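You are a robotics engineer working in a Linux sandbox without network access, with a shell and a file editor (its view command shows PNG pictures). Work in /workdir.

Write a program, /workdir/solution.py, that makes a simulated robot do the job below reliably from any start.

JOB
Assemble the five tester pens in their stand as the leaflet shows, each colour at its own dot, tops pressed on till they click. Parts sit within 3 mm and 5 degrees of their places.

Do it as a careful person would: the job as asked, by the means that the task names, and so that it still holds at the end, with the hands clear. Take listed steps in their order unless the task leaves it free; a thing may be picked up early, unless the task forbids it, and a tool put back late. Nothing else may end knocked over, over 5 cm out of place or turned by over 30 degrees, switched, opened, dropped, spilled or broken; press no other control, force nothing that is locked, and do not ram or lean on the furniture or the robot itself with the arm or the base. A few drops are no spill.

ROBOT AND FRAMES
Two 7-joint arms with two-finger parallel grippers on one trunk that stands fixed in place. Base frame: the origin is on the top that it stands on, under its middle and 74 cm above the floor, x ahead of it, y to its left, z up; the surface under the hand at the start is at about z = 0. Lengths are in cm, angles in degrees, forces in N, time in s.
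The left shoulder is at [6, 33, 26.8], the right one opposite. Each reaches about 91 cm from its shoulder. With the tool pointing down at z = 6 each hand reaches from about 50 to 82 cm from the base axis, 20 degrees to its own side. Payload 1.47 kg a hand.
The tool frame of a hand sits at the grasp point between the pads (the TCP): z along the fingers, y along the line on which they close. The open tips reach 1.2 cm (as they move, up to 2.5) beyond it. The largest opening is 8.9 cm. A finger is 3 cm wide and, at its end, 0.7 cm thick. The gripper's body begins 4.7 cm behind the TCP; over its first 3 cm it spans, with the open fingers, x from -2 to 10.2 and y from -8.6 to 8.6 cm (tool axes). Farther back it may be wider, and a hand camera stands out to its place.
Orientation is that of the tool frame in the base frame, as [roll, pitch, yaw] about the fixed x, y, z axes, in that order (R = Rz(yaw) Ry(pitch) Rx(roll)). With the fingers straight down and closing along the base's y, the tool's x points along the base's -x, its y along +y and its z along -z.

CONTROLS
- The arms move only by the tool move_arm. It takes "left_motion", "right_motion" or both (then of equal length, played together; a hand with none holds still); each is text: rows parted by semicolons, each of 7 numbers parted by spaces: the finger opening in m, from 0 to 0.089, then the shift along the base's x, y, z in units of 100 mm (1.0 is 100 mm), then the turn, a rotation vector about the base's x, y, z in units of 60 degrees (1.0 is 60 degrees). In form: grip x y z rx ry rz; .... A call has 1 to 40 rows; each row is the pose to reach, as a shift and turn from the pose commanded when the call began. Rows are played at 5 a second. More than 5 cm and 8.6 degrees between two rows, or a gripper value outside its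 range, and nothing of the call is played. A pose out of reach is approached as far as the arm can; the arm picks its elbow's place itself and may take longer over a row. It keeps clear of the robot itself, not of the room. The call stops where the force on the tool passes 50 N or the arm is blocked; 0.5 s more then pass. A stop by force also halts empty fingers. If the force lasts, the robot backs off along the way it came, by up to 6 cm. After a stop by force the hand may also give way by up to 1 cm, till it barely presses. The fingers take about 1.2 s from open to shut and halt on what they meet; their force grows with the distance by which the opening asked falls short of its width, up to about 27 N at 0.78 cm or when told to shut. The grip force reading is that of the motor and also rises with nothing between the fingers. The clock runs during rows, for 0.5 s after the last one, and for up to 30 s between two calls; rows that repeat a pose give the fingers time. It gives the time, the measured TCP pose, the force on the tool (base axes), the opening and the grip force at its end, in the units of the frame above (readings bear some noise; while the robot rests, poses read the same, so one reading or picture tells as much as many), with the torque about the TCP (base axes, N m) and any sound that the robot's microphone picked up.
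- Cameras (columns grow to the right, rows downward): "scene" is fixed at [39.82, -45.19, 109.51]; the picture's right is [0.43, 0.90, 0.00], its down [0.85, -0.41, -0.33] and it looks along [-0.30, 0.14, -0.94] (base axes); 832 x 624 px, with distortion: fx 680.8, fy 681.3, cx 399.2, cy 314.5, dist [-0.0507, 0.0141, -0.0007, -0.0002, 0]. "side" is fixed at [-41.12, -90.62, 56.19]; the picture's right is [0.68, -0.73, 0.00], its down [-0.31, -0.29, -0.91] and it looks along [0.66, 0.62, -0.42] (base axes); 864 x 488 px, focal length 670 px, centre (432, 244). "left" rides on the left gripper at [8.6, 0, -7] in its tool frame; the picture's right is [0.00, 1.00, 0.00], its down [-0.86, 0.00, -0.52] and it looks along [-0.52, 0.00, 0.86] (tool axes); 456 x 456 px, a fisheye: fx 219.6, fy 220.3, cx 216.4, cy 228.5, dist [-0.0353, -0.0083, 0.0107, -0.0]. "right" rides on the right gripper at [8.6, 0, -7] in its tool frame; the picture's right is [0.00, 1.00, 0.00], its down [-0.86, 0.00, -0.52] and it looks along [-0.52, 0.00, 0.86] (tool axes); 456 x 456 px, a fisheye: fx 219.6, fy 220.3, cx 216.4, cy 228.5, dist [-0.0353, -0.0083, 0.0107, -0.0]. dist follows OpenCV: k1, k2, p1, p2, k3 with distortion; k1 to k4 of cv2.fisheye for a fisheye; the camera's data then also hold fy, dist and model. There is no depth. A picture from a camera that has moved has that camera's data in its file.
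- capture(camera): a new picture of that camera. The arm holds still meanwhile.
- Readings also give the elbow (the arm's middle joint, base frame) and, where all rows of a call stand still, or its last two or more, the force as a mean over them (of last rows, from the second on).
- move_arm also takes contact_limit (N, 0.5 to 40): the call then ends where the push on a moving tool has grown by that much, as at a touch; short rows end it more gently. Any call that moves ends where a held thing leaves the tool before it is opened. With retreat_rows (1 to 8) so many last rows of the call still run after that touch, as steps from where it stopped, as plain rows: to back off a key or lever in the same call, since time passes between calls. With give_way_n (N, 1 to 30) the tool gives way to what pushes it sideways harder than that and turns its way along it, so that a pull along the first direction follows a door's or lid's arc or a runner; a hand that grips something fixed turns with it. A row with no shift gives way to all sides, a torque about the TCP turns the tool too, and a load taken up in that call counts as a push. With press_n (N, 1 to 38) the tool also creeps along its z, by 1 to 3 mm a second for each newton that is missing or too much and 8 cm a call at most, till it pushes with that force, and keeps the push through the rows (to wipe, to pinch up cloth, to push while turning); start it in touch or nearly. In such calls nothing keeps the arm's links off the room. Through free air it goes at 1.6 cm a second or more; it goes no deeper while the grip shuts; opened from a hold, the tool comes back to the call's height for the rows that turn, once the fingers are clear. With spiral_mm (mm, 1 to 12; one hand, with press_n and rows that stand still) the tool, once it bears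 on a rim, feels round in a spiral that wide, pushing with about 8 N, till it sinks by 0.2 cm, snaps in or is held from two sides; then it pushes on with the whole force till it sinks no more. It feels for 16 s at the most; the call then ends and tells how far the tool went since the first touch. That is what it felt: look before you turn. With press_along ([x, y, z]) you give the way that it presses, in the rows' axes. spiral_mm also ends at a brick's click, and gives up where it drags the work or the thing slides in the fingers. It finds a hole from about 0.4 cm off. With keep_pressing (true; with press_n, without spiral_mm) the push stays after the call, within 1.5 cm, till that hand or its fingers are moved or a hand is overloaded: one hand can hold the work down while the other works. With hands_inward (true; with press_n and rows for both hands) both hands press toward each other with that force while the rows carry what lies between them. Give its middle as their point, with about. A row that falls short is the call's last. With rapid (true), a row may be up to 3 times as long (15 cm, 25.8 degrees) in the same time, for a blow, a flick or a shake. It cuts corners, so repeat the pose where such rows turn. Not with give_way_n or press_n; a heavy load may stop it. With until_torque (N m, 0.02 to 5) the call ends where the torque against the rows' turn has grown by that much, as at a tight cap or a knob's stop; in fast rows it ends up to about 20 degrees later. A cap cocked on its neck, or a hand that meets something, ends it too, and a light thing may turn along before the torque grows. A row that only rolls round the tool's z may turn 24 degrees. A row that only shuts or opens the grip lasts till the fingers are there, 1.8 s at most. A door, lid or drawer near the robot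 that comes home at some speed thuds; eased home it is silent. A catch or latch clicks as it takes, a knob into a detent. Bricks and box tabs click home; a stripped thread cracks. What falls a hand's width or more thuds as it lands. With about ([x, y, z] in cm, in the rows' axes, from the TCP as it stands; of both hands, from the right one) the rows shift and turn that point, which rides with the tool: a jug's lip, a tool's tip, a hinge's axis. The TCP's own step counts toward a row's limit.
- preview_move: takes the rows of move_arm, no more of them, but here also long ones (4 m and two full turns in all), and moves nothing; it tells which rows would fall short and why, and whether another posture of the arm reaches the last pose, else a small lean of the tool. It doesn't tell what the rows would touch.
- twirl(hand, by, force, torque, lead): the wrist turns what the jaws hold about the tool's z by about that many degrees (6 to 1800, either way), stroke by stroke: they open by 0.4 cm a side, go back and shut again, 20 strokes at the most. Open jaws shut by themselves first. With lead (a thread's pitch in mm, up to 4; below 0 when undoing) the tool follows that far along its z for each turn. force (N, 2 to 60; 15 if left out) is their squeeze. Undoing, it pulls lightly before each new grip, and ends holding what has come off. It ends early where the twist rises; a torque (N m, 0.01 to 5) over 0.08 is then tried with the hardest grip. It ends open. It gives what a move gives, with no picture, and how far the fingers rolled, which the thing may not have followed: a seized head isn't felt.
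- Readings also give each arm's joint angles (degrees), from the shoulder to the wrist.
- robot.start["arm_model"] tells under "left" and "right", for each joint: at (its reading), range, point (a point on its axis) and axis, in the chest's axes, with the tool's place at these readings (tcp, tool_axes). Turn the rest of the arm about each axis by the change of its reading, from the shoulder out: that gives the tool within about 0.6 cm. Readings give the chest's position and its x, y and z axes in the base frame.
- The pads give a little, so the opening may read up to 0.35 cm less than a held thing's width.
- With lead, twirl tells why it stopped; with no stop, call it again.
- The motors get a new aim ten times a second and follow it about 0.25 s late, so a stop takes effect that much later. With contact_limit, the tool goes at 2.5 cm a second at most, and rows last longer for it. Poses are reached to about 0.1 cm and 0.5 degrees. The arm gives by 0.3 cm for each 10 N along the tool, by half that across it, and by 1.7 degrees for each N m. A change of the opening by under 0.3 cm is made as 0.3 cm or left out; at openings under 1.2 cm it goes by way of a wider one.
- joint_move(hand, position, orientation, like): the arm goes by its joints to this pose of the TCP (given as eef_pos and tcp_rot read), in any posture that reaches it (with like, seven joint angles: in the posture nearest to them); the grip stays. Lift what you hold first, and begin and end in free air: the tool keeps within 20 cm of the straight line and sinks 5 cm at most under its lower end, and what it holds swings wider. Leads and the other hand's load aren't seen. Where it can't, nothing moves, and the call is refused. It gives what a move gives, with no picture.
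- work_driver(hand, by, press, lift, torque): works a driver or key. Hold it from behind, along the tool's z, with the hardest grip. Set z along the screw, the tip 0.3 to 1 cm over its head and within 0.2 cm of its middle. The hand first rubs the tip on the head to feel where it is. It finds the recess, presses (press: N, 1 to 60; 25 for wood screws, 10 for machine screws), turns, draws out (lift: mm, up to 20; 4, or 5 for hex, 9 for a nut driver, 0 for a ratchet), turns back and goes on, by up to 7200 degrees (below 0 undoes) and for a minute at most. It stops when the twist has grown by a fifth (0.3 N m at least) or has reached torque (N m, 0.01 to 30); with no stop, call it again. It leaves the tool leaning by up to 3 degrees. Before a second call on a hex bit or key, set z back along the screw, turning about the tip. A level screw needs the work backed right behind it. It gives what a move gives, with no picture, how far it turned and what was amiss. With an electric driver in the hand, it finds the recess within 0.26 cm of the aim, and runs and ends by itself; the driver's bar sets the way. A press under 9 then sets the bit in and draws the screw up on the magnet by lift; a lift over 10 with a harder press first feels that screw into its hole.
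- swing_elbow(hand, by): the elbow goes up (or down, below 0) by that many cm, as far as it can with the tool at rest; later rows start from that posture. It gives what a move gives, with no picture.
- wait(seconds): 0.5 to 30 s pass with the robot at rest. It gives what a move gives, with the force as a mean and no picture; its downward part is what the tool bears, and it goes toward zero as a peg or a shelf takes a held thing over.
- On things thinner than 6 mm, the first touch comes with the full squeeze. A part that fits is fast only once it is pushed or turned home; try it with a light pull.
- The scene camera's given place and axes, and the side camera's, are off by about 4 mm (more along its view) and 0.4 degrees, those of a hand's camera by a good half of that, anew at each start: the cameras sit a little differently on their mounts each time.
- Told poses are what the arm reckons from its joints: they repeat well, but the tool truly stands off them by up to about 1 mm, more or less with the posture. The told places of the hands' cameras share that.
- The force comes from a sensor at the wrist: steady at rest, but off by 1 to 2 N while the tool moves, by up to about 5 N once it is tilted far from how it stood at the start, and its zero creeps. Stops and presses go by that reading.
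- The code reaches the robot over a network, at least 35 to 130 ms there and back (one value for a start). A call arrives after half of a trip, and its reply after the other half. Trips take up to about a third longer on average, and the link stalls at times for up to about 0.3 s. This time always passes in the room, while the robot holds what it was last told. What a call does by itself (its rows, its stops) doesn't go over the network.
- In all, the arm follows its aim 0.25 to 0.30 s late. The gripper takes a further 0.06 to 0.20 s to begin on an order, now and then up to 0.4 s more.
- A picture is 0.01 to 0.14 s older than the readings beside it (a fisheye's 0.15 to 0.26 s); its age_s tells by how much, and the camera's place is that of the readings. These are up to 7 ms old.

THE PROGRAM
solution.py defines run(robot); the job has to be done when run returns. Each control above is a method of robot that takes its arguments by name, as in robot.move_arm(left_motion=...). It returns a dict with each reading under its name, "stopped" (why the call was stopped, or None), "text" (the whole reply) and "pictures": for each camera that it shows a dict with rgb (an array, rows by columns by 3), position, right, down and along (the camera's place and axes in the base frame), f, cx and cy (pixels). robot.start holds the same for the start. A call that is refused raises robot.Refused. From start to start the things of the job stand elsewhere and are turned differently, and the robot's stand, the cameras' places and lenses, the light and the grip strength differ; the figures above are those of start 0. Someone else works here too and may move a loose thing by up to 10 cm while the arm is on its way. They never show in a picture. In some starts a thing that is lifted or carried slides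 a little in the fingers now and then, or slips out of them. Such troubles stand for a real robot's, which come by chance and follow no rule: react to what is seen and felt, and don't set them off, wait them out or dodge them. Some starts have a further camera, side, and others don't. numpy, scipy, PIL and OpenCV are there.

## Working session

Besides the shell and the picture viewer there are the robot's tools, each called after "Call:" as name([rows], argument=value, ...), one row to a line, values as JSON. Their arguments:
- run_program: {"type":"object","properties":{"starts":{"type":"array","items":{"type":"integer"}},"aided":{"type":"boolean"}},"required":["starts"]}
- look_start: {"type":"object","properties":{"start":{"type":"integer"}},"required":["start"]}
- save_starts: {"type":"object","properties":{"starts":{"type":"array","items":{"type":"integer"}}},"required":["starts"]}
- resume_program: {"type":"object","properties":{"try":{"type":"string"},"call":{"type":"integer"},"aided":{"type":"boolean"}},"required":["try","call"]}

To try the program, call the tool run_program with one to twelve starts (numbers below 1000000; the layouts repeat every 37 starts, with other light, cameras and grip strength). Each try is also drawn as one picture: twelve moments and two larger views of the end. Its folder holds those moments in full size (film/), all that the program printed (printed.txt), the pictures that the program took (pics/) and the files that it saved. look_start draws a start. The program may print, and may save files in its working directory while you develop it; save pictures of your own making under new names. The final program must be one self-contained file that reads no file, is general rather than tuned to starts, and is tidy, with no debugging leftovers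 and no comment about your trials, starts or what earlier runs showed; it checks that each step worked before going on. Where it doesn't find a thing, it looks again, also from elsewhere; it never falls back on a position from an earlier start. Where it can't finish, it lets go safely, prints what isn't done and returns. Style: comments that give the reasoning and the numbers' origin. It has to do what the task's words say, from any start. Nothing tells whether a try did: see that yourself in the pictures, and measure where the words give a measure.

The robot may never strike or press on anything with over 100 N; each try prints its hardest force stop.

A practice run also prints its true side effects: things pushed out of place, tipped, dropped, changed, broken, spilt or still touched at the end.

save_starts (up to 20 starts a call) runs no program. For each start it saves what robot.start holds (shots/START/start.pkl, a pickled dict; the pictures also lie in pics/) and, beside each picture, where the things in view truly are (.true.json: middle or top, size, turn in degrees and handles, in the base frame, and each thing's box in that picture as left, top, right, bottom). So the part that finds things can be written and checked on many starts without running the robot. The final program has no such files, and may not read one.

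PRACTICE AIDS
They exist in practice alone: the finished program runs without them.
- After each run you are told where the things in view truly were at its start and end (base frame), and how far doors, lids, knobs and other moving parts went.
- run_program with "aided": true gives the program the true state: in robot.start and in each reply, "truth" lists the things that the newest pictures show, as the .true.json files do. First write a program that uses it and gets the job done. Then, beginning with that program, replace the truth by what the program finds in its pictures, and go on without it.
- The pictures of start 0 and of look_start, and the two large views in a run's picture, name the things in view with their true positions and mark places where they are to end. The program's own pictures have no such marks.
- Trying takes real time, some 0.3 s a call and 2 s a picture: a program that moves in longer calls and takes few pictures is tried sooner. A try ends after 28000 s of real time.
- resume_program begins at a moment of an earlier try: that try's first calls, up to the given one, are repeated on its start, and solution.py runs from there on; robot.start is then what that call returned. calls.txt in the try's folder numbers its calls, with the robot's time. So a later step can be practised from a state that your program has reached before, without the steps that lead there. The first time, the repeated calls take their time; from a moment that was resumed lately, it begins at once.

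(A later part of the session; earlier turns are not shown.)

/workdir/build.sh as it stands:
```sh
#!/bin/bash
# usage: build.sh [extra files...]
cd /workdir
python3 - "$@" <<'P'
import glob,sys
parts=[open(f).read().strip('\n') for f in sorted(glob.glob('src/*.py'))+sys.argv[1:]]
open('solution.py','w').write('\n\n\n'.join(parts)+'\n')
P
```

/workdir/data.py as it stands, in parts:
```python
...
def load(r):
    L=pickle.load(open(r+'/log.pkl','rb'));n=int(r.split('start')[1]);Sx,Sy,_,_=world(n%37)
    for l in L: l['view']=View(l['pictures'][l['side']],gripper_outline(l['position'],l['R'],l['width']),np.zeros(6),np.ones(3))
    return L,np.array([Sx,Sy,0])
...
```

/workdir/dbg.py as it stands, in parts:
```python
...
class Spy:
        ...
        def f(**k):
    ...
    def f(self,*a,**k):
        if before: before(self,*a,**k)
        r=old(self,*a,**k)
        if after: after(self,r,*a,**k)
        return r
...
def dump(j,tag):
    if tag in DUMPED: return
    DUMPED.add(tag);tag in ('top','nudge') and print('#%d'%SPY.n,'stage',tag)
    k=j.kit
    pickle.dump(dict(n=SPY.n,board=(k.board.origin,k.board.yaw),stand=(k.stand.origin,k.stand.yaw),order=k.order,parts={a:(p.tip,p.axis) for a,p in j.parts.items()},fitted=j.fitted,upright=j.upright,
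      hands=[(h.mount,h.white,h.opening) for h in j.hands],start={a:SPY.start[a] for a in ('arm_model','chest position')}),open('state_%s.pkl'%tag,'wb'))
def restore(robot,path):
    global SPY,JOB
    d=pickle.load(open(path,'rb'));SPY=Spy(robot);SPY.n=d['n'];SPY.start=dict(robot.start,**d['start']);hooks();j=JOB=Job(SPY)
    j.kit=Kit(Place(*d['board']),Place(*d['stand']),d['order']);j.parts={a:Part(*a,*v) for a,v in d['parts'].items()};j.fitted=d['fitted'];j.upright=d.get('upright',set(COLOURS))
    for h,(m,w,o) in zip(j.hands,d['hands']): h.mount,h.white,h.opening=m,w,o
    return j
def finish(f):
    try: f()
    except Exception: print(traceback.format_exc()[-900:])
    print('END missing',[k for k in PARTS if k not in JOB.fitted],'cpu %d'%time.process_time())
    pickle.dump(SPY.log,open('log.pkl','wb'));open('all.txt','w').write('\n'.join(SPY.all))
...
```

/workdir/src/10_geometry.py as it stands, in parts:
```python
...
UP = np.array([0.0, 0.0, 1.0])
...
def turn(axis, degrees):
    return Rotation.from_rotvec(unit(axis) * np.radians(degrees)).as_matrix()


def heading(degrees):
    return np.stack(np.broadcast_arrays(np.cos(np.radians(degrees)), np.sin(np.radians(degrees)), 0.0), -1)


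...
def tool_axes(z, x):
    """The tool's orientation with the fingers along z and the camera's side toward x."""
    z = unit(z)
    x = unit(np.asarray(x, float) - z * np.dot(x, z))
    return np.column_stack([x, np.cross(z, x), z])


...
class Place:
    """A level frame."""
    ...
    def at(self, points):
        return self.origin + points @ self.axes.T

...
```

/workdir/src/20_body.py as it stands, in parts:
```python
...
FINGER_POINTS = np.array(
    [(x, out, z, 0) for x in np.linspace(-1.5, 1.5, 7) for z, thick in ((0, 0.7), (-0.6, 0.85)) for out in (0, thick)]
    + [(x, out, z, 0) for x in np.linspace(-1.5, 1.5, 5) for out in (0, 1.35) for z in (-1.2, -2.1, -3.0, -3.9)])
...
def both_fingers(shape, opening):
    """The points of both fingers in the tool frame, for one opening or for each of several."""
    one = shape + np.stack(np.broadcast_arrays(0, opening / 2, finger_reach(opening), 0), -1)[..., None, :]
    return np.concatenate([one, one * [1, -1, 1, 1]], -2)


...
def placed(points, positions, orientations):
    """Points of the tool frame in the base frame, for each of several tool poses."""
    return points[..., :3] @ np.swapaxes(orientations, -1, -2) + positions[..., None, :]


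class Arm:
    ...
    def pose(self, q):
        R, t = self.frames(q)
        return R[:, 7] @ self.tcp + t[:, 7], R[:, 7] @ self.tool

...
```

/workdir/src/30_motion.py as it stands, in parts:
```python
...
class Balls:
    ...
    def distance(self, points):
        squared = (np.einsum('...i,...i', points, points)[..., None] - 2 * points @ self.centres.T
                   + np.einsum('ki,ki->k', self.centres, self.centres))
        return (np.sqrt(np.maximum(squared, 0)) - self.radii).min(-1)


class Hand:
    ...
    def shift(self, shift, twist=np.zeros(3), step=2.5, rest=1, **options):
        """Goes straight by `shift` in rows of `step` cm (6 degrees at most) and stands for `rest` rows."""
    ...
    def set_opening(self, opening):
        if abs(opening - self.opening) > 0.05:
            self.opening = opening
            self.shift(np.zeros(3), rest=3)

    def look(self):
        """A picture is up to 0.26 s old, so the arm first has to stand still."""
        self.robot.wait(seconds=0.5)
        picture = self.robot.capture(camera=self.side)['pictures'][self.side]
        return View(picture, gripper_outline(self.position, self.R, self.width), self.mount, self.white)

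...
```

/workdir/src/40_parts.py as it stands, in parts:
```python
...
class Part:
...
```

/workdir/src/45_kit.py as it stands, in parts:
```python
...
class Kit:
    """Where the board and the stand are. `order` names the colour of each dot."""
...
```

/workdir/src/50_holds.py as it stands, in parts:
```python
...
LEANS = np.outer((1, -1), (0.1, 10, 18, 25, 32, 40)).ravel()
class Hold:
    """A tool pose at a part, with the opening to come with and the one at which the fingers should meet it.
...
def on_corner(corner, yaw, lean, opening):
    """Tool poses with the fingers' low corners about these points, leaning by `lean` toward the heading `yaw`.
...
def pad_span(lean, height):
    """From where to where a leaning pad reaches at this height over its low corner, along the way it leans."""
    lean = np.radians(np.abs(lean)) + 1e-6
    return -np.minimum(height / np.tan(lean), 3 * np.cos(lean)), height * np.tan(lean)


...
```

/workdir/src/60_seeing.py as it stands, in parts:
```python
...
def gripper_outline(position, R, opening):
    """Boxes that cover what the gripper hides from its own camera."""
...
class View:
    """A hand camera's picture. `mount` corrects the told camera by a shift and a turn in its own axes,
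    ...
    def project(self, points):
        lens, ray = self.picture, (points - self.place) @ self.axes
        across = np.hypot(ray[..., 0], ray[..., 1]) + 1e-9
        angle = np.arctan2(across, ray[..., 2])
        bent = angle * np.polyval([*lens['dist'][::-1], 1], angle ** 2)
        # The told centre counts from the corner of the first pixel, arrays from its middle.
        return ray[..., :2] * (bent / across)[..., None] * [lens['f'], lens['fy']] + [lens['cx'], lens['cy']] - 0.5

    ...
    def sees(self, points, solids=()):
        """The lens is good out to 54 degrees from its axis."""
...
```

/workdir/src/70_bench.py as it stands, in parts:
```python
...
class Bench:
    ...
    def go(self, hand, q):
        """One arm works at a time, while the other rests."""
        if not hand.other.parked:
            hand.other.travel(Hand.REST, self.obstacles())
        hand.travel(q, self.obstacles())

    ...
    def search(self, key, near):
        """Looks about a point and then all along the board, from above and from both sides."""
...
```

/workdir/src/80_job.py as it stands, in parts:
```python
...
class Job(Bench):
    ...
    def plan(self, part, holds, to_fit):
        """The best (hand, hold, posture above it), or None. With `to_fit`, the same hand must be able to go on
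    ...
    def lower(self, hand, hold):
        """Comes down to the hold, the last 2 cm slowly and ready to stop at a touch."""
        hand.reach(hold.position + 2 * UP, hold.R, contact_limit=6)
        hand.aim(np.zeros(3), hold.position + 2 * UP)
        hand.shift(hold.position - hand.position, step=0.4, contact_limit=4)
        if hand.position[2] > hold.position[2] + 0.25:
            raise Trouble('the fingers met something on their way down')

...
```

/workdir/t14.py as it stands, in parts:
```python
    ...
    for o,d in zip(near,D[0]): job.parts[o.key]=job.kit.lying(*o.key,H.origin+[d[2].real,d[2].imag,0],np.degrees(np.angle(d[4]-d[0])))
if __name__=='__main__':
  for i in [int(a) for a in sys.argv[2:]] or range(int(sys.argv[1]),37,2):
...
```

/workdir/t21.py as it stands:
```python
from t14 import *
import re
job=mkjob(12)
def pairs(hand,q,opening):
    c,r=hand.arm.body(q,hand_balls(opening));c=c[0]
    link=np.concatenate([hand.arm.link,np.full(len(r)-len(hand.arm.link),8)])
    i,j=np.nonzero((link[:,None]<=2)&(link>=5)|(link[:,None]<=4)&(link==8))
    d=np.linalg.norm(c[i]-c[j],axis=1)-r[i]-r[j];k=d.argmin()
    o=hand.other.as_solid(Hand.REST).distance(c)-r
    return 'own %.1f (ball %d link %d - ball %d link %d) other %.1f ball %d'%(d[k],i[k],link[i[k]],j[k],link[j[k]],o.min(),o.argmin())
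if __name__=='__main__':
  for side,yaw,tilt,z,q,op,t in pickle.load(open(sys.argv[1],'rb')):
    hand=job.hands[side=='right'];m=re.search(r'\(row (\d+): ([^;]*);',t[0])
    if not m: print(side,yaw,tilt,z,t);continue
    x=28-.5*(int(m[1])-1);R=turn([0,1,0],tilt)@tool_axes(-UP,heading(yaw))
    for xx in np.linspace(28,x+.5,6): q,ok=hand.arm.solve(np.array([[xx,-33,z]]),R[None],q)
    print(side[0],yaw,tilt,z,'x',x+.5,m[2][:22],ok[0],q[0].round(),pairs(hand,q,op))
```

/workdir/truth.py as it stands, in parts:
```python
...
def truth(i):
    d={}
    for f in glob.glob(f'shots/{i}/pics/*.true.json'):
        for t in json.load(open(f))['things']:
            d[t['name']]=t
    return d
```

```bash
cd /workdir && cat > exp.py <<'E'
def show(j,hand):
    hand.look()
    print('  ',*['%s %s %s/%s;'%(n[:3],t['centre'],t['yaw'],t['tilt']) for n,t in SPY.truth.items() if 'top' in n and t['centre'][2]<13])
def sweep(j,key,d,lengths):
    part=j.parts[key];holds=[];way=d*j.kit.board.axes[:,1]
    for lean in LEANS:
      for yaw in (0,180):
        for o in np.arange(-2,2.1,.1):
            c=part.centre+o*heading(0)-way*(1.8*abs(part.axis@way)+.5+1.2)-.55*UP
            P,R=on_corner(c[None],np.array([yaw]),np.array([lean]),np.zeros(1))
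            a,b=pad_span(lean,.55);m=-o*heading(yaw)[0]
            if min(m-a,b-m)>.2: holds.append(Hold(part,P[0],R[0],0,0,abs(lean)/30+max(0,1-min(m-a,b-m)),(yaw,lean)))
    hand,hold,q=j.plan(part,holds,False)
    print(hand.side,hold.cost,hold.style,hold.position-part.centre)
    hand.set_opening(hold.opening);j.go(hand,q);show(j,hand)
    j.lower(hand,hold)
    for l in lengths:
        r=hand.shift(way*l,step=.3,contact_limit=4);print(r['stopped'] and 'touch',hand.position-hold.position,r[hand.side+'_force']);show(j,hand)
    hand.shift(8*UP);show(j,hand)
def run(robot):
    y=np.array(robot.start['left_eef_pos'])
    import sys
    j=restore(robot,'/workdir/runs/%s/state_nudge.pkl'%RUN)
    finish(lambda:sweep(j,*ARGS))
RUN='026_start102';ARGS=(('top','blue'),-1,(2,2,2,1.5,1,1))
E
./build.sh dbg.py exp.py
```

```text
(no output)
```

Call:
resume_program(try="026_start102", call=473, aided=true)

```text
start 102: the program ran to its end; ended at 779 s after 30 calls; force stops 0; side effects: none; picture: runs/033_start102/film.png
truly, at the start (base frame, cm): black pen barrel middle [21.9, 17.4, 2.7], turned -90.0 degrees; bare black refill middle [25.5, -26.3, 6.6], turned -90.0 degrees; blue pen barrel middle [21.9, 30.0, 2.7], turned -90.0 degrees; bare blue refill middle [25.5, -38.8, 6.6], turned -90.0 degrees; red pen barrel middle [21.9, 21.6, 2.7], turned -90.0 degrees; bare red refill middle [25.5, -30.4, 6.6], turned -90.0 degrees; green pen barrel middle [21.9, 13.2, 2.7], turned -90.0 degrees; bare green refill middle [25.5, -22.1, 6.6], turned -90.0 degrees; orange pen barrel middle [21.9, 25.8, 2.7], turned -90.0 degrees; bare orange refill middle [25.5, -34.6, 6.6], turned -90.0 degrees; black pen top middle [17.6, -30.5, 3.5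], turned -90.0 degrees; blue pen top middle [21.2, -32.1, 1.5], turned -5.0 degrees; red pen top middle [20.8, -35.3, 1.5], turned 15.0 degrees; green pen top middle [14.7, -23.1, 1.5], turned -31.0 degrees; orange pen top middle [17.6, -26.3, 3.5], turned -90.0 degrees; tester pen leaflet middle [44.3, -2.4, 13.3], turned -96.0 degrees
truly, at the end (base frame, cm): black pen barrel middle [21.6, 3.9, 7.4], turned 122.0 degrees; blue pen barrel middle [21.6, -0.4, 7.4], turned 22.0 degrees; red pen barrel middle [21.7, -4.5, 7.4], turned 5.0 degrees; bare red refill middle [21.6, -4.5, 6.9], turned -80.0 degrees; green pen barrel middle [21.7, -8.6, 7.4], turned -112.0 degrees; bare green refill middle [21.7, -8.6, 6.9], turned -89.0 degrees; orange pen barrel middle [21.6, -12.9, 7.4], turned -112.0 degrees; bare orange refill middle [21.6, -12.9, 6.9], turned -55.0 degrees; black pen top middle [21.6, 3.9, 14.3], turned -105.0 degrees; blue pen top middle [21.3, -35.1, 1.5], turned -7.0 degrees; red pen top middle [20.2, -37.9, 1.5], turned 172.0 degrees; green pen top middle [14.7, -23.1, 1.5], turned -30.0 degrees; orange pen top middle [21.6, -12.9, 14.3], turned -60.0 degrees; pen parts board middle [21.8, -4.5, 2.6], turned -90.0 degrees; practice cloth middle [16.0, -58.8, 1.5], its own corners [[7.3, -52.1, 2.0], [5.3, -65.6, 0.2], [23.8, -64.4, 1.2], [25.8, -54.1, 0.1]], 31% lying open; pen tester stand middle [20.8, -4.5, 3.4], turned -90.0 degrees
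left 0.2783333333333335 (0, np.float64(0.1)) [0.01 3.49 1.88]
   blu [21.2, -32.1, 1.5] -5.0/90; red [20.8, -35.3, 1.5] 15.0/90; gre [14.7, -23.1, 1.5] -30.0/90;
touch [-0.03 -1.91  0.  ] [0.0, -0.2, -0.1]
   blu [21.2, -33.1, 1.6] 10.0/94; red [20.6, -36.0, 1.5] 13.0/90; gre [14.7, -23.1, 1.5] -30.0/90;
touch [-0.02 -2.21  0.05] [0.2, -0.2, 0.3]
   blu [21.2, -33.5, 1.5] 2.0/91; red [20.6, -36.4, 1.5] 8.0/90; gre [14.7, -23.1, 1.5] -30.0/90;
touch [-0.04 -2.8   0.03] [0.1, -0.3, -0.1]
   blu [21.2, -34.1, 1.5] -4.0/90; red [20.3, -36.9, 1.5] 178.0/90; gre [14.7, -23.1, 1.5] -30.0/90;
touch [ 0.01 -2.96  0.06] [0.0, -0.3, 0.1]
   blu [21.3, -34.3, 1.6] 21.0/96; red [20.3, -37.1, 1.5] 174.0/90; gre [14.7, -23.1, 1.5] -30.0/90;
touch [ 0.02 -3.26  0.07] [0.1, -0.2, 0.0]
   blu [21.2, -34.5, 1.5] 1.0/91; red [20.3, -37.3, 1.5] 174.0/90; gre [14.7, -23.1, 1.5] -30.0/90;
touch [ 0.02 -3.93  0.05] [0.2, -0.3, -0.3]
   blu [21.3, -35.1, 1.5] -7.0/90; red [20.2, -37.9, 1.5] 172.0/90; gre [14.7, -23.1, 1.5] -30.0/90;
   blu [21.3, -35.1, 1.5] -7.0/90; red [20.2, -37.9, 1.5] 172.0/90; gre [14.7, -23.1, 1.5] -30.0/90;
END missing [('top', 'blue'), ('top', 'red'), ('top', 'green')] cpu 0
```

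```bash
cd /workdir && python3 - <<'E'
s=open('exp.py').read()
a=s.index("    for lean in LEANS:");b=s.index("    hand,hold,q=j.plan")
s=s[:a]+"""    for lean,yaw,o,op in itertools.product(LEANS,(0,180),np.arange(-2,2.1,.1),np.arange(4,8.95,.3)):
            c=part.centre+o*heading(0)-way*(1.8*abs(part.axis@way)+.4*abs(part.axis[0])+.4-op/2)-.55*UP
            P,R=on_corner(c[None],np.array([yaw]),np.array([lean]),np.array([op]))
            a,b=pad_span(lean,.55);m=-o*heading(yaw)[0]
            if min(m-a,b-m)>.2: holds.append(Hold(part,P[0],R[0],op,op,abs(lean)/30+max(0,1-min(m-a,b-m)),(yaw,lean)))
"""+s[b:]
s=s.replace("print(hand.side,hold.cost,","print(hand.side,hold.opening,hold.cost,").replace("(2,2,2,1.5,1,1)","(2,2,2,1,1,1)")
open('exp.py','w').write(s)
E
./build.sh dbg.py exp.py
```

```text
(no output)
```

Call:
resume_program(try="026_start102", call=473, aided=true)

```text
start 102: the program ran to its end; ended at 780 s after 28 calls; force stops 0; side effects: none; picture: runs/034_start102/film.png
truly, at the start (base frame, cm): black pen barrel middle [21.9, 17.4, 2.7], turned -90.0 degrees; bare black refill middle [25.5, -26.3, 6.6], turned -90.0 degrees; blue pen barrel middle [21.9, 30.0, 2.7], turned -90.0 degrees; bare blue refill middle [25.5, -38.8, 6.6], turned -90.0 degrees; red pen barrel middle [21.9, 21.6, 2.7], turned -90.0 degrees; bare red refill middle [25.5, -30.4, 6.6], turned -90.0 degrees; green pen barrel middle [21.9, 13.2, 2.7], turned -90.0 degrees; bare green refill middle [25.5, -22.1, 6.6], turned -90.0 degrees; orange pen barrel middle [21.9, 25.8, 2.7], turned -90.0 degrees; bare orange refill middle [25.5, -34.6, 6.6], turned -90.0 degrees; black pen top middle [17.6, -30.5, 3.5], turned -90.0 degrees;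 blue pen top middle [21.2, -32.1, 1.5], turned -5.0 degrees; red pen top middle [20.8, -35.3, 1.5], turned 15.0 degrees; green pen top middle [14.7, -23.1, 1.5], turned -31.0 degrees; orange pen top middle [17.6, -26.3, 3.5], turned -90.0 degrees; tester pen leaflet middle [44.3, -2.4, 13.3], turned -96.0 degrees
truly, at the end (base frame, cm): blue pen barrel middle [21.6, -0.4, 7.4], turned 22.0 degrees; red pen barrel middle [21.7, -4.5, 7.4], turned 5.0 degrees; green pen barrel middle [21.7, -8.6, 7.4], turned -112.0 degrees; orange pen barrel middle [21.6, -12.9, 7.4], turned -112.0 degrees; bare orange refill middle [21.6, -12.9, 6.9], turned -55.0 degrees; blue pen top middle [21.3, -35.8, 1.5], turned 1.0 degrees; red pen top middle [20.5, -38.6, 1.5], turned -3.0 degrees; green pen top middle [14.7, -23.1, 1.5], turned -30.0 degrees; orange pen top middle [21.6, -12.9, 14.3], turned -60.0 degrees; practice cloth middle [16.0, -58.8, 1.5], its own corners [[7.3, -52.1, 2.0], [5.3, -65.6, 0.2], [23.8, -64.4, 1.2], [25.8, -54.1, 0.1]], 31% lying open; pen parts board middle [21.8, -4.5, 2.6], turned -90.0 degrees; pen tester stand middle [20.8, -4.5, 3.4], turned -90.0 degrees; blue letter tile middle [3.8, -73.9, 4.1], turned -90.0 degrees; sign post middle [9.8, -76.7, 7.0], turned -90.0 degrees; tester pen leaflet middle [44.3, -2.4, 13.3], turned -96.0 degrees; sign foot middle [21.8, -80.2, 1.0], turned -90.0 degrees
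left 7.899999999999998 0.2783333333333334 (0, np.float64(0.1)) [ 0.   -1.72  1.03]
   blu [21.2, -32.1, 1.5] -5.0/90; red [20.8, -35.3, 1.5] 15.0/90; gre [14.7, -23.1, 1.5] -30.0/90;
None [-0.   -2.06  0.02] [0.2, -0.4, -0.2]
   blu [21.4, -33.7, 1.5] 0.0/90; red [20.7, -36.5, 1.5] 0.0/90; gre [14.7, -23.1, 1.5] -30.0/90;
None [-0.03 -4.02  0.01] [0.0, -0.3, 0.1]
   blu [21.3, -35.7, 1.5] 0.0/90; red [20.5, -38.5, 1.5] -3.0/90; gre [14.7, -23.1, 1.5] -30.0/90;
None [-0.03 -4.08  0.01] [0.3, -0.4, 0.1]
   blu [21.3, -35.8, 1.5] 1.0/90; red [20.5, -38.6, 1.5] -3.0/90; gre [14.7, -23.1, 1.5] -30.0/90;
None [-0.06 -4.08 -0.01] [0.2, -0.4, 0.0]
   blu [21.3, -35.8, 1.5] 1.0/90; red [20.5, -38.6, 1.5] -3.0/90; gre [14.7, -23.1, 1.5] -30.0/90;
None [-0.18 -4.14  0.07] [0.2, -0.2, 0.2]
   blu [21.3, -35.8, 1.5] 1.0/90; red [20.5, -38.6, 1.5] -3.0/90; gre [14.7, -23.1, 1.5] -30.0/90;
None [-0.18 -4.11 -0.03] [0.0, -0.4, 0.1]
   blu [21.3, -35.8, 1.5] 1.0/90; red [20.5, -38.6, 1.5] -3.0/90; gre [14.7, -23.1, 1.5] -30.0/90;
   blu [21.3, -35.8, 1.5] 1.0/90; red [20.5, -38.6, 1.5] -3.0/90; gre [14.7, -23.1, 1.5] -30.0/90;
END missing [('top', 'blue'), ('top', 'red'), ('top', 'green')] cpu 3
```

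```bash
cd /workdir && sed -i "s/^RUN=.*/RUN='024_start49';ARGS=(('top','blue'),-1,(1.5,1,1,1,1,1))/" exp.py && ./build.sh dbg.py exp.py
```

```text
(no output)
```

Call:
resume_program(try="024_start49", call=482, aided=true)

```text
start 49: the program ran to its end; ended at 796 s after 30 calls; force stops 0; side effects: none; picture: runs/035_start49/film.png
truly, at the start (base frame, cm): black pen barrel middle [26.9, 12.4, 2.7], turned -90.0 degrees; bare black refill middle [30.5, -31.3, 6.6], turned -90.0 degrees; blue pen barrel middle [26.9, 25.0, 2.7], turned -90.0 degrees; bare blue refill middle [30.5, -43.8, 6.6], turned -90.0 degrees; red pen barrel middle [26.9, 16.6, 2.7], turned -90.0 degrees; bare red refill middle [30.5, -35.4, 6.6], turned -90.0 degrees; green pen barrel middle [26.9, 8.2, 2.7], turned -90.0 degrees; bare green refill middle [30.5, -27.1, 6.6], turned -90.0 degrees; orange pen barrel middle [26.9, 20.8, 2.7], turned -90.0 degrees; bare orange refill middle [30.5, -39.6, 6.6], turned -90.0 degrees; black pen top middle [25.7, -33.8, 1.5], turned -29.0 degrees; blue pen top middle [27.1, -41.7, 1.5], turned 133.0 degrees; red pen top middle [27.6, -44.1, 1.5], turned 146.0 degrees; green pen top middle [22.6, -27.1, 3.5], turned -90.0 degrees; orange pen top middle [19.4, -31.9, 1.5], turned -36.0 degrees; sign post middle [14.8, -81.7, 7.0], turned -90.0 degrees
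truly, at the end (base frame, cm): black pen barrel middle [26.6, -1.0, 7.4], turned -87.0 degrees; blue pen barrel middle [26.6, -5.2, 7.4], turned -99.0 degrees; red pen barrel middle [26.4, -9.6, 7.4], turned -112.0 degrees; bare red refill middle [24.5, -13.0, 6.2], turned -46.0 degrees; green pen barrel middle [26.6, -13.7, 7.4], turned -115.0 degrees; bare green refill middle [26.6, -13.7, 6.9], turned -58.0 degrees; orange pen barrel middle [26.6, -17.9, 7.4], turned -135.0 degrees; black pen top middle [26.6, -1.0, 14.3], turned 41.0 degrees; blue pen top middle [26.6, -47.1, 1.5], turned 101.0 degrees; red pen top middle [27.6, -53.8, 0.6], turned 71.0 degrees; green pen top middle [26.6, -13.7, 14.3], turned -76.0 degrees; orange pen top middle [26.6, -17.9, 14.3], turned 152.0 degrees; practice cloth middle [21.0, -63.8, 1.5], its own corners [[12.3, -57.1, 2.0], [10.3, -70.6, 0.2], [28.8, -69.4, 1.2], [30.8, -59.1, 0.1]], 31% lying open; sign post middle [14.8, -81.7, 7.0], turned -90.0 degrees; blue letter tile middle [8.8, -78.9, 4.1], turned -90.0 degrees; sign foot middle [26.8, -85.2, 1.0], turned -90.0 degrees
right 7.299999999999998 0.2783333333333334 (0, np.float64(0.1)) [-0.5  -1.73  1.22]
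  #489 LEANS red barrel [-0.17 -0.13 -0.05] tilt 5
   blu [27.1, -41.7, 1.5] 133.0/90; red [27.6, -44.1, 1.5] 146.0/90;
None [ 0.04 -1.52  0.  ] [-0.2, 0.6, 0.7]
   blu [27.0, -42.2, 1.5] 111.0/90; red [27.6, -44.1, 1.5] 146.0/90;
None [ 0.08 -2.5   0.  ] [-0.3, 0.3, 0.8]
   blu [27.0, -43.2, 1.5] 110.0/90; red [27.7, -44.8, 1.5] 148.0/90;
None [ 0.   -3.47 -0.03] [0.1, 0.1, 0.6]
   blu [26.8, -44.2, 1.5] 109.0/90; red [27.7, -45.7, 1.5] 151.0/90;
None [ 0.05 -4.48 -0.03] [-0.2, 0.3, 0.4]
   blu [26.7, -45.2, 1.5] 106.0/90; red [27.6, -46.7, 1.5] 146.0/90;
None [ 0.04 -5.49 -0.03] [-0.1, 0.4, 1.1]
   blu [26.6, -46.1, 1.5] 102.0/90; red [27.7, -47.5, 1.5] -44.0/91;
None [ 0.04 -6.5   0.04] [-0.6, 0.8, 0.7]
   blu [26.6, -47.1, 1.5] 101.0/90; red [27.8, -53.3, 0.6] -109.0/90;
   blu [26.6, -47.1, 1.5] 101.0/90; red [27.6, -53.8, 0.6] 71.0/90;
END missing [('top', 'blue'), ('top', 'red')] cpu 3
```

```bash
cd /workdir && grep -E "^  #(49[2-5]|58[2-4]) " runs/026_start79/all.txt | cut -c1-330; cat > t22.py <<'E'
from t14 import *
d=pickle.load(open('runs/026_start79/state_top.pkl','rb'));print(d['board'],d['stand'])
kit=Kit(Place(*d['board']),Place(*d['stand']),d['order'])
class F: start=dict(pickle.load(open('shots/5/start.pkl','rb')),**d['start'])
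L,R=mk(F)
import re
for l in open('runs/026_start79/all.txt'):
    if re.match(r'  #(495|584) ',l):
        v=[eval(x) for x in re.findall(r'\[[-0-9., ]+\]',l)];h=R if ' r [' in l else L
        Rm=h.arm.pose(np.array(v[-1]))[1][0];w=float(re.search(r' w (\S+)',l)[1])
        pts=both_fingers(FINGER_POINTS,np.array(w));P=placed(pts,np.array(v[0]),Rm)
        g=kit.wood[0].distance(P);k=np.argsort(g)[:3]
        print(v[0],'z',Rm[:,2],'y',Rm[:,1]);print(np.column_stack([g[k],pts[k,:3],P[k]]))
print(kit.wood[0].centre-kit.wood[0].half,kit.wood[0].centre+kit.wood[0].half)
E
python3 t22.py
```

```text
  #493 join r [19.15, -29.28, 11.87] F [-0.4, -0.2, -0.9] w 2.08 [] <genexpr> travel [-19.7, -15.3, 2.8, 159.1, -161.4, -50.1, -145.8]
  #494 move r [19.17, -29.34, 5.86] F [-0.6, -0.1, -0.7] w 2.08 [] reach lower [-19.6, -2.5, 0.1, 161.4, -157.7, -36.2, -154.1]
  #495 move r [19.19, -29.35, 5.3] F [-0.4, -0.5, -0.6] w 2.08 [] lower take [-19.7, -1.3, -0.1, 161.5, -157.2, -35.0, -155.2]
  #582 move l [19.08, -29.14, 5.82] F [-0.1, 0.6, 0.5] w 2.0 [] aim lower [52.2, 61.5, 46.2, 64.3, -37.2, 78.7, 29.5]
  #583 move l [18.98, -29.18, 5.72] F [0.0, 0.3, 0.5] w 2.0 [] aim lower [52.3, 61.6, 46.1, 64.2, -37.3, 78.6, 29.5]
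  #584 move l [18.98, -29.17, 5.41] F [0.0, 0.5, 0.4] w 2.0 [] lower take [52.4, 61.8, 46.0, 64.4, -37.3, 78.3, 29.6]
(array([ 26.8 , -14.59,   0.93]), np.float64(0.10858228313771849)) (array([ 25.8 , -14.57,   5.93]), np.float64(0.047270331152664866))
[19.19, -29.35, 5.3] z [-0.13  0.28 -0.95] y [-0.91 -0.42 -0.  ]
[[  0.74   1.5   -1.04   2.5   20.41 -29.5    2.46]
 [  0.74   1.5   -1.04   1.9   20.48 -29.67   3.03]
 [  0.9    1.5   -1.74   2.5   21.04 -29.2    2.46]]
[18.98, -29.17, 5.41] z [-0.07  0.16 -0.98] y [-0.91 -0.42 -0.  ]
[[  0.66   1.5   -1.     2.5   20.33 -29.69   2.69]
 [  0.71   1.5   -1.7    2.5   20.96 -29.4    2.69]
 [  0.93   1.5   -1.     1.9   20.37 -29.79   3.28]]
[ 20.85 -51.09   0.93] [ 24.35 -30.09   2.53]
```

```bash
cd /workdir && cat > t23.py <<'E'
from t14 import *
def views_of(run,f=lambda e:True):
    out=[]
    for e in pickle.load(open('/workdir/runs/%s/log.pkl'%run,'rb')):
        if f(e):
            e['view']=View(e['picture'],gripper_outline(e['position'],e['R'],e['width']),e['mount'],e['white'])
            if e['kit']: e['K']=Kit(Place(*e['kit'][:2]),Place(*e['kit'][2:]),e['order'])
            out.append(e)
    return out
def draw(e,S=2,crop=None):
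    v=e['view'];im=cv2.resize(np.ascontiguousarray(e['picture']['rgb'][...,::-1]),None,fx=S,fy=S,interpolation=cv2.INTER_CUBIC)
    for b in e['K'].wood+[e['K'].holder,e['K'].plate]:
        c=np.array([(1,1),(1,-1),(-1,-1),(-1,1),(1,1)])
        P=np.concatenate([b.centre+np.linspace(np.append(a,1)*b.half,np.append(d,1)*b.half,30)@b.axes.T for a,d in zip(c,c[1:])])
        for p in ((v.project(P[v.sees(P)])+.5)*S).astype(int): cv2.circle(im,p.tolist(),1,(255,0,255),-1)
    for k,(t,a) in e['parts'].items():
        P=Part(*k,t,a);P=P.at(np.array([0,P.length]))
        if v.sees(P).any() and k[0]=='top':
            p=((v.project(P)+.5)*S).astype(int);cv2.line(im,p[0].tolist(),p[1].tolist(),(255,255,0),1);cv2.circle(im,p[1].tolist(),3,(255,255,0),1)
    cv2.putText(im,'%d %s'%(e['n'],e['tag']),(4,16),0,.6,(0,255,255))
    return im
if __name__=='__main__':
    ns=[int(a) for a in sys.argv[2:]]
    cv2.imwrite('v/a.png',np.hstack([draw(e) for e in views_of(sys.argv[1],lambda e:e['n'] in ns)]))
E
python3 - <<'E'
import pickle
print([(e['n'],e['tag']) for e in pickle.load(open('/workdir/runs/026_start79/log.pkl','rb')) if 485<e['n']<585])
E
```

```text
[(492, 'approach'), (503, 'approach'), (517, 'approach'), (531, 'approach'), (548, 'approach'), (559, 'check_stand'), (563, 'look_at'), (573, 'confirm'), (580, 'approach')]
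```

```bash
cd /workdir && python3 t23.py 026_start79 492 580
```

```text
(no output)
```

View /workdir/v/a.png

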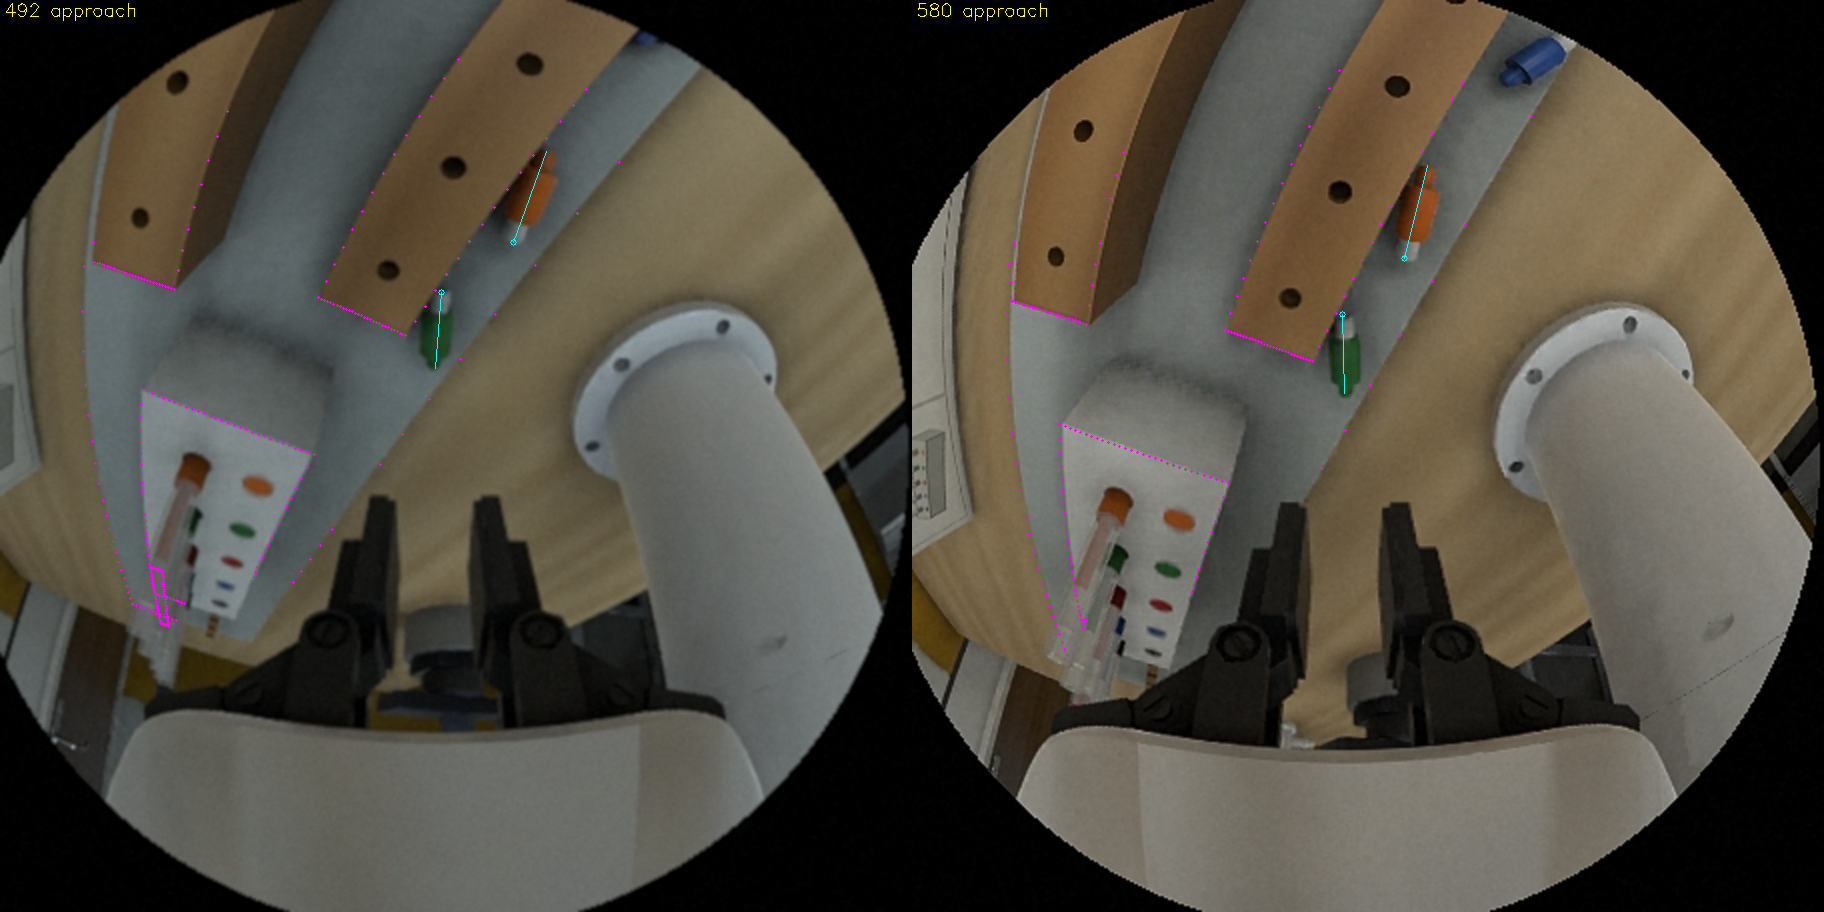

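```bash
cd /workdir && cat > exp.py <<'E'
def run(robot):
    j=restore(robot,'/workdir/runs/026_start79/state_top.pkl');hand=j.hands[1];hand.opening=2.05
    def T(r): return [l for l in r['text'].split('\n') if not l.startswith(('left_','right_','chest','time','head'))]
    r=hand.shift(-2*UP,step=.4,contact_limit=4);print(hand.position,T(r))
    hand.shift(8*UP)
    out=[]
    for yaw in range(0,360,30):
      for tilt in (0,20):
        for z in (3.3,7):
                    R=turn([0,1,0],tilt)@tool_axes(-UP,heading(yaw));tw=Rotation.from_matrix(R@hand.R.T).as_rotvec(degrees=True)
                    xs=np.arange(28,8.4,-.5)
                    rows='; '.join(' '.join('%.4f'%v for v in [hand.opening/100,*((np.array([x,-25,z])-hand.position)/10),*(tw/60)]) for x in xs)
                    t=T(robot.preview_move(right_motion=rows))
                    out.append((hand.side,yaw,tilt,z,hand.q,hand.opening,t))
    pickle.dump(out,open('prev.pkl','wb'))
E
./build.sh dbg.py exp.py; sed -n '493,496p' runs/026_start79/calls.txt; grep -c REFUSED runs/026_start79/printed.txt
```

```text
493 839.5 s joint_move
494 842.7 s move_arm
495 843.9 s move_arm
496 847.9 s move_arm
0
```

Call:
resume_program(try="026_start79", call=494)

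```text
start 79: the program ran to its end; ended at 848 s after 50 calls; force stops 0; side effects: none; picture: runs/036_start79/film.png
truly, at the start (base frame, cm): black pen barrel middle [26.9, 7.4, 2.7], turned -90.0 degrees; bare black refill middle [30.5, -36.4, 6.6], turned -90.0 degrees; blue pen barrel middle [26.9, 20.0, 2.7], turned -90.0 degrees; bare blue refill middle [30.5, -48.8, 6.6], turned -90.0 degrees; red pen barrel middle [26.9, 11.6, 2.7], turned -90.0 degrees; bare red refill middle [30.5, -40.4, 6.6], turned -90.0 degrees; green pen barrel middle [26.9, 3.2, 2.7], turned -90.0 degrees; bare green refill middle [30.5, -32.2, 6.6], turned -90.0 degrees; orange pen barrel middle [26.9, 15.8, 2.7], turned -90.0 degrees; bare orange refill middle [30.5, -44.7, 6.6], turned -90.0 degrees; black pen top middle [26.2, -40.4, 1.5], turned 57.0 degrees; blue pen top middle [20.0, -45.5, 1.5], turned -14.0 degrees; red pen top middle [32.1, -51.7, 1.5], turned 92.0 degrees; green pen top middle [19.6, -30.2, 1.5], turned 26.0 degrees; orange pen top middle [19.8, -36.7, 1.5], turned 14.0 degrees; blue letter tile middle [8.8, -83.9, 4.1], turned -90.0 degrees
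truly, at the end (base frame, cm): black pen barrel middle [26.6, -6.0, 7.4], turned -107.0 degrees; bare black refill middle [26.6, -6.1, 6.9], turned -28.0 degrees; blue pen barrel middle [26.6, -10.3, 7.4], turned -114.0 degrees; bare blue refill middle [26.6, -10.3, 6.9], turned -127.0 degrees; red pen barrel middle [26.5, -14.5, 7.4], turned -113.0 degrees; bare red refill middle [26.5, -14.5, 6.9], turned -35.0 degrees; green pen barrel middle [26.7, -18.7, 7.4], turned -124.0 degrees; bare green refill middle [26.6, -18.6, 6.9], turned -54.0 degrees; orange pen barrel middle [26.6, -22.8, 7.4], turned -141.0 degrees; bare orange refill middle [26.6, -22.8, 6.9], turned -22.0 degrees; black pen top middle [26.6, -6.0, 14.3], turned 109.0 degrees; blue pen top middle [20.0, -45.5, 1.5], turned -14.0 degrees; red pen top middle [32.1, -51.7, 1.5], turned 91.0 degrees; green pen top middle [19.6, -30.2, 1.5], turned 26.0 degrees; orange pen top middle [19.8, -36.7, 1.5], turned 14.0 degrees; pen parts board middle [26.8, -14.5, 2.6], turned -90.0 degrees
[ 19.21 -29.33   5.29] ["right hand out of reach, approached as far as the arm can: row 3 (row 3: the arm would meet the robot's body; short by 0.6 cm and 0.0 degrees)", "right joints allow a turn about the tool's z of: [70.0, -20.0]"]
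```

```bash
cd /workdir && sed -i 's/\[\[xx,-33,z\]\]/[[xx,float(sys.argv[2]),z]]/' t21.py && python3 t21.py runs/036_start79/prev.pkl -25 | cut -c1-150
```

```text
r 0 0 3.3 x 15.5 the arm would meet the True [  23.  -11.   14.  168. -173.  -23. -150.] own 1.6 (ball 2 link 0 - ball 34 link 8) other 34.5 ball 22
r 0 0 7 x 15.5 the arm would meet the True [   8.  -23.   22.  168. -165.  -34. -164.] own 1.2 (ball 6 link 2 - ball 26 link 6) other 36.4 ball 22
r 0 20 3.3 x 13.5 the arm would meet the True [  14.    7.    8.  159. -168.  -33. -168.] own 2.5 (ball 0 link 0 - ball 42 link 8) other 39.6 ball 22
r 0 20 7 x 12.5 the arm would meet the True [  14.   -3.   10.  161. -167.  -42. -167.] own 2.2 (ball 3 link 1 - ball 34 link 8) other 38.9 ball 22
r 30 0 3.3 x 28.5 joint 5, 7 at its end  False [   5.    9.   17.  145. -175.  -28. -175.] own 12.7 (ball 2 link 0 - ball 34 link 8) other 40.9 ball 6
r 30 0 7 x 28.5 joint 5, 7 at its end  False [ -33.    4.   55.  144. -175.  -35. -175.] own 9.1 (ball 6 link 2 - ball 26 link 6) other 41.6 ball 22
r 30 20 3.3 x 28.5 joint 5, 7 at its end  False [  -7.   28.   25.  127. -175.  -48. -175.] own 16.4 (ball 18 link 4 - ball 33 link 8) other 41.0 ball
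r 30 20 7 x 28.5 joint 5, 7 at its end  False [ -13.   23.   32.  128. -175.  -53. -175.] own 14.2 (ball 6 link 2 - ball 35 link 8) other 41.2 ball 6
r 60 0 3.3 x 28.5 joint 5, 7 at its end  False [ -18.   14.   46.  141. -175.  -33. -175.] own 11.2 (ball 7 link 2 - ball 25 link 6) other 39.1 ball 2
r 60 0 7 x 28.5 joint 5, 7 at its end  False [ -43.   13.   72.  140. -175.  -41. -175.] own 8.1 (ball 6 link 2 - ball 34 link 8) other 38.5 ball 51
r 60 20 3.3 x 28.5 joint 5, 7 at its end  False [ -20.   38.   45.  121. -175.  -58. -175.] own 14.5 (ball 18 link 4 - ball 33 link 8) other 39.1 ball
r 60 20 7 x 28.5 joint 5, 7 at its end  False [ -27.   35.   55.  121. -175.  -63. -175.] own 12.7 (ball 7 link 2 - ball 34 link 8) other 38.1 ball 51
r 90 0 3.3 x 28.5 joint 5, 7 at its end  False [ -22.   24.   59.  133. -175.  -47. -175.] own 10.3 (ball 6 link 2 - ball 34 link 8) other 33.7 ball 5
r 90 0 7 x 28.5 joint 5, 7 at its end  False [ -36.   26.   76.  131. -175.  -57. -175.] own 7.6 (ball 6 link 2 - ball 34 link 8) other 32.1 ball 51
r 90 20 3.3 x 28.5 joint 5, 7 at its end  False [ -30.   69.   78.  105. -175.  -95. -175.] own 6.3 (ball 18 link 4 - ball 33 link 8) other 38.0 ball 
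r 90 20 7 x 28.5 joint 5, 7 at its end  False [ -34.   67.   85.  109. -175.  -95. -175.] own 6.3 (ball 18 link 4 - ball 33 link 8) other 38.7 ball 37
r 120 0 3.3 x 28.5 the arm would meet the True [ -97.  -20.  104.  149. -141.  -32.   34.] own 7.1 (ball 7 link 2 - ball 25 link 6) other 41.7 ball 37
r 120 0 7 x 18.5 the arm would meet the True [ -43.  -36.   54.  168. -137.  -44.   31.] own -1.6 (ball 6 link 2 - ball 26 link 6) other 37.5 ball 37
r 120 20 3.3 x 16.0 the arm would meet the True [  12.   10.    8.  154. -170.  -35.   72.] own 3.1 (ball 1 link 0 - ball 51 link 8) other 38.4 ball 3
r 120 20 7 x 16.5 the arm would meet the True [  10.    3.   10.  153. -171.  -43.   73.] own 3.6 (ball 2 link 0 - ball 51 link 8) other 37.5 ball 37
r 150 0 3.3 x 17.5 the arm would meet the True [ -28.  -16.   50.  167. -152.  -26.   24.] own -1.1 (ball 6 link 2 - ball 26 link 6) other 40.4 ball 2
r 150 0 7 x 19.0 the arm would meet the True [ -36.  -28.   50.  165. -145.  -39.   12.] own -0.6 (ball 6 link 2 - ball 26 link 6) other 40.2 ball 37
r 150 20 3.3 x 15.5 the arm would meet the True [  12.   10.    9.  155. -170.  -35.   42.] own 3.2 (ball 1 link 0 - ball 51 link 8) other 40.5 ball 2
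r 150 20 7 x 14.5 the arm would meet the True [  11.   -0.   11.  157. -169.  -42.   43.] own 2.6 (ball 2 link 0 - ball 51 link 8) other 39.6 ball 37
r 180 0 3.3 x 16.0 the arm would meet the True [  20.  -11.   15.  168. -173.  -23.   28.] own 1.1 (ball 1 link 0 - ball 37 link 8) other 34.9 ball 22
r 180 0 7 x 19.0 the arm would meet the True [ -30.  -25.   47.  164. -150.  -37.  -12.] own -0.1 (ball 6 link 2 - ball 26 link 6) other 41.4 ball 7
r 180 20 3.3 x 14.0 the arm would meet the True [  13.    8.    9.  158. -169.  -34.   12.] own 0.7 (ball 2 link 0 - ball 37 link 8) other 39.8 ball 2
r 180 20 7 x 12.5 the arm would meet the True [  12.   -3.   12.  161. -167.  -42.   13.] own 0.7 (ball 3 link 1 - ball 37 link 8) other 38.9 ball 22
r 210 0 3.3 x 22.0 the arm would meet the False [  44.   -1.  -17.  157. -175.  -24.   -2.] own 1.8 (ball 2 link 0 - ball 37 link 8) other 37.4 ball 2
r 210 0 7 x 22.0 the arm would meet the True [ -30.  -15.   48.  158. -160.  -34.  -30.] own 1.0 (ball 2 link 0 - ball 37 link 8) other 41.7 ball 21
r 210 20 3.3 x 18.5 the arm would meet the True [  12.   13.    7.  149. -172.  -37.  -18.] own 0.9 (ball 2 link 0 - ball 37 link 8) other 41.0 ball 6
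r 210 20 7 x 18.0 the arm would meet the True [  11.    5.    8.  150. -172.  -44.  -18.] own 0.8 (ball 2 link 0 - ball 37 link 8) other 41.0 ball 6
r 240 0 3.3 x 19.5 the arm would meet the False [  21.   -5.    8.  162. -175.  -23.  -32.] own 1.2 (ball 1 link 0 - ball 37 link 8) other 36.2 ball 2
r 240 0 7 x 19.5 the arm would meet the True [ -19.  -19.   39.  162. -159.  -34.  -59.] own 1.2 (ball 2 link 0 - ball 37 link 8) other 40.5 ball 21
r 240 20 3.3 x 16.5 the arm would meet the True [  13.   11.    7.  153. -171.  -36.  -48.] own 1.6 (ball 2 link 0 - ball 37 link 8) other 41.0 ball 6
r 240 20 7 x 16.5 the arm would meet the True [  11.    3.    9.  153. -171.  -43.  -47.] own 1.4 (ball 2 link 0 - ball 37 link 8) other 40.9 ball 22
r 270 0 3.3 x 16.0 the arm would meet the True [  21.  -11.   14.  168. -173.  -23.  -61.] own 2.7 (ball 5 link 1 - ball 26 link 6) other 34.8 ball 22
r 270 0 7 x 18.5 the arm would meet the True [ -12.  -20.   34.  164. -160.  -34.  -86.] own 1.5 (ball 6 link 2 - ball 26 link 6) other 39.6 ball 22
r 270 20 3.3 x 14.0 the arm would meet the True [  14.    8.    8.  158. -169.  -34.  -78.] own 2.9 (ball 0 link 0 - ball 45 link 8) other 39.8 ball 2
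r 270 20 7 x 12.0 the arm would meet the True [  13.   -4.   12.  161. -167.  -42.  -77.] own 1.3 (ball 2 link 0 - ball 37 link 8) other 38.7 ball 22
r 300 0 3.3 x 18.0 the arm would meet the False [  19.   -7.   13.  164. -175.  -23.  -92.] own 3.4 (ball 1 link 0 - ball 41 link 8) other 35.6 ball 2
r 300 0 7 x 28.5 joint 5 at its end (1  False [  10.    2.   10.  145. -175.  -34. -100.] own 13.0 (ball 2 link 0 - ball 41 link 8) other 41.0 ball 6
r 300 20 3.3 x 16.0 the arm would meet the True [  13.   10.    7.  154. -170.  -35. -108.] own 3.1 (ball 1 link 0 - ball 41 link 8) other 40.8 ball 2
r 300 20 7 x 14.5 the arm would meet the True [  12.   -0.   10.  157. -169.  -42. -107.] own 2.1 (ball 2 link 0 - ball 41 link 8) other 39.9 ball 22
r 330 0 3.3 x 17.5 the arm would meet the False [  20.   -8.   13.  165. -175.  -23. -122.] own 3.6 (ball 1 link 0 - ball 41 link 8) other 35.4 ball 2
r 330 0 7 x 28.5 joint 5 at its end (1  False [  16.    2.    4.  145. -175.  -34. -130.] own 13.4 (ball 10 link 2 - ball 19 link 5) other 41.1 ball 6
r 330 20 3.3 x 15.5 the arm would meet the True [  13.   10.    7.  155. -170.  -35. -138.] own 3.2 (ball 1 link 0 - ball 41 link 8) other 40.6 ball 2
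r 330 20 7 x 14.5 the arm would meet the True [  12.   -0.   10.  157. -169.  -42. -137.] own 2.6 (ball 2 link 0 - ball 41 link 8) other 39.9 ball 22
```

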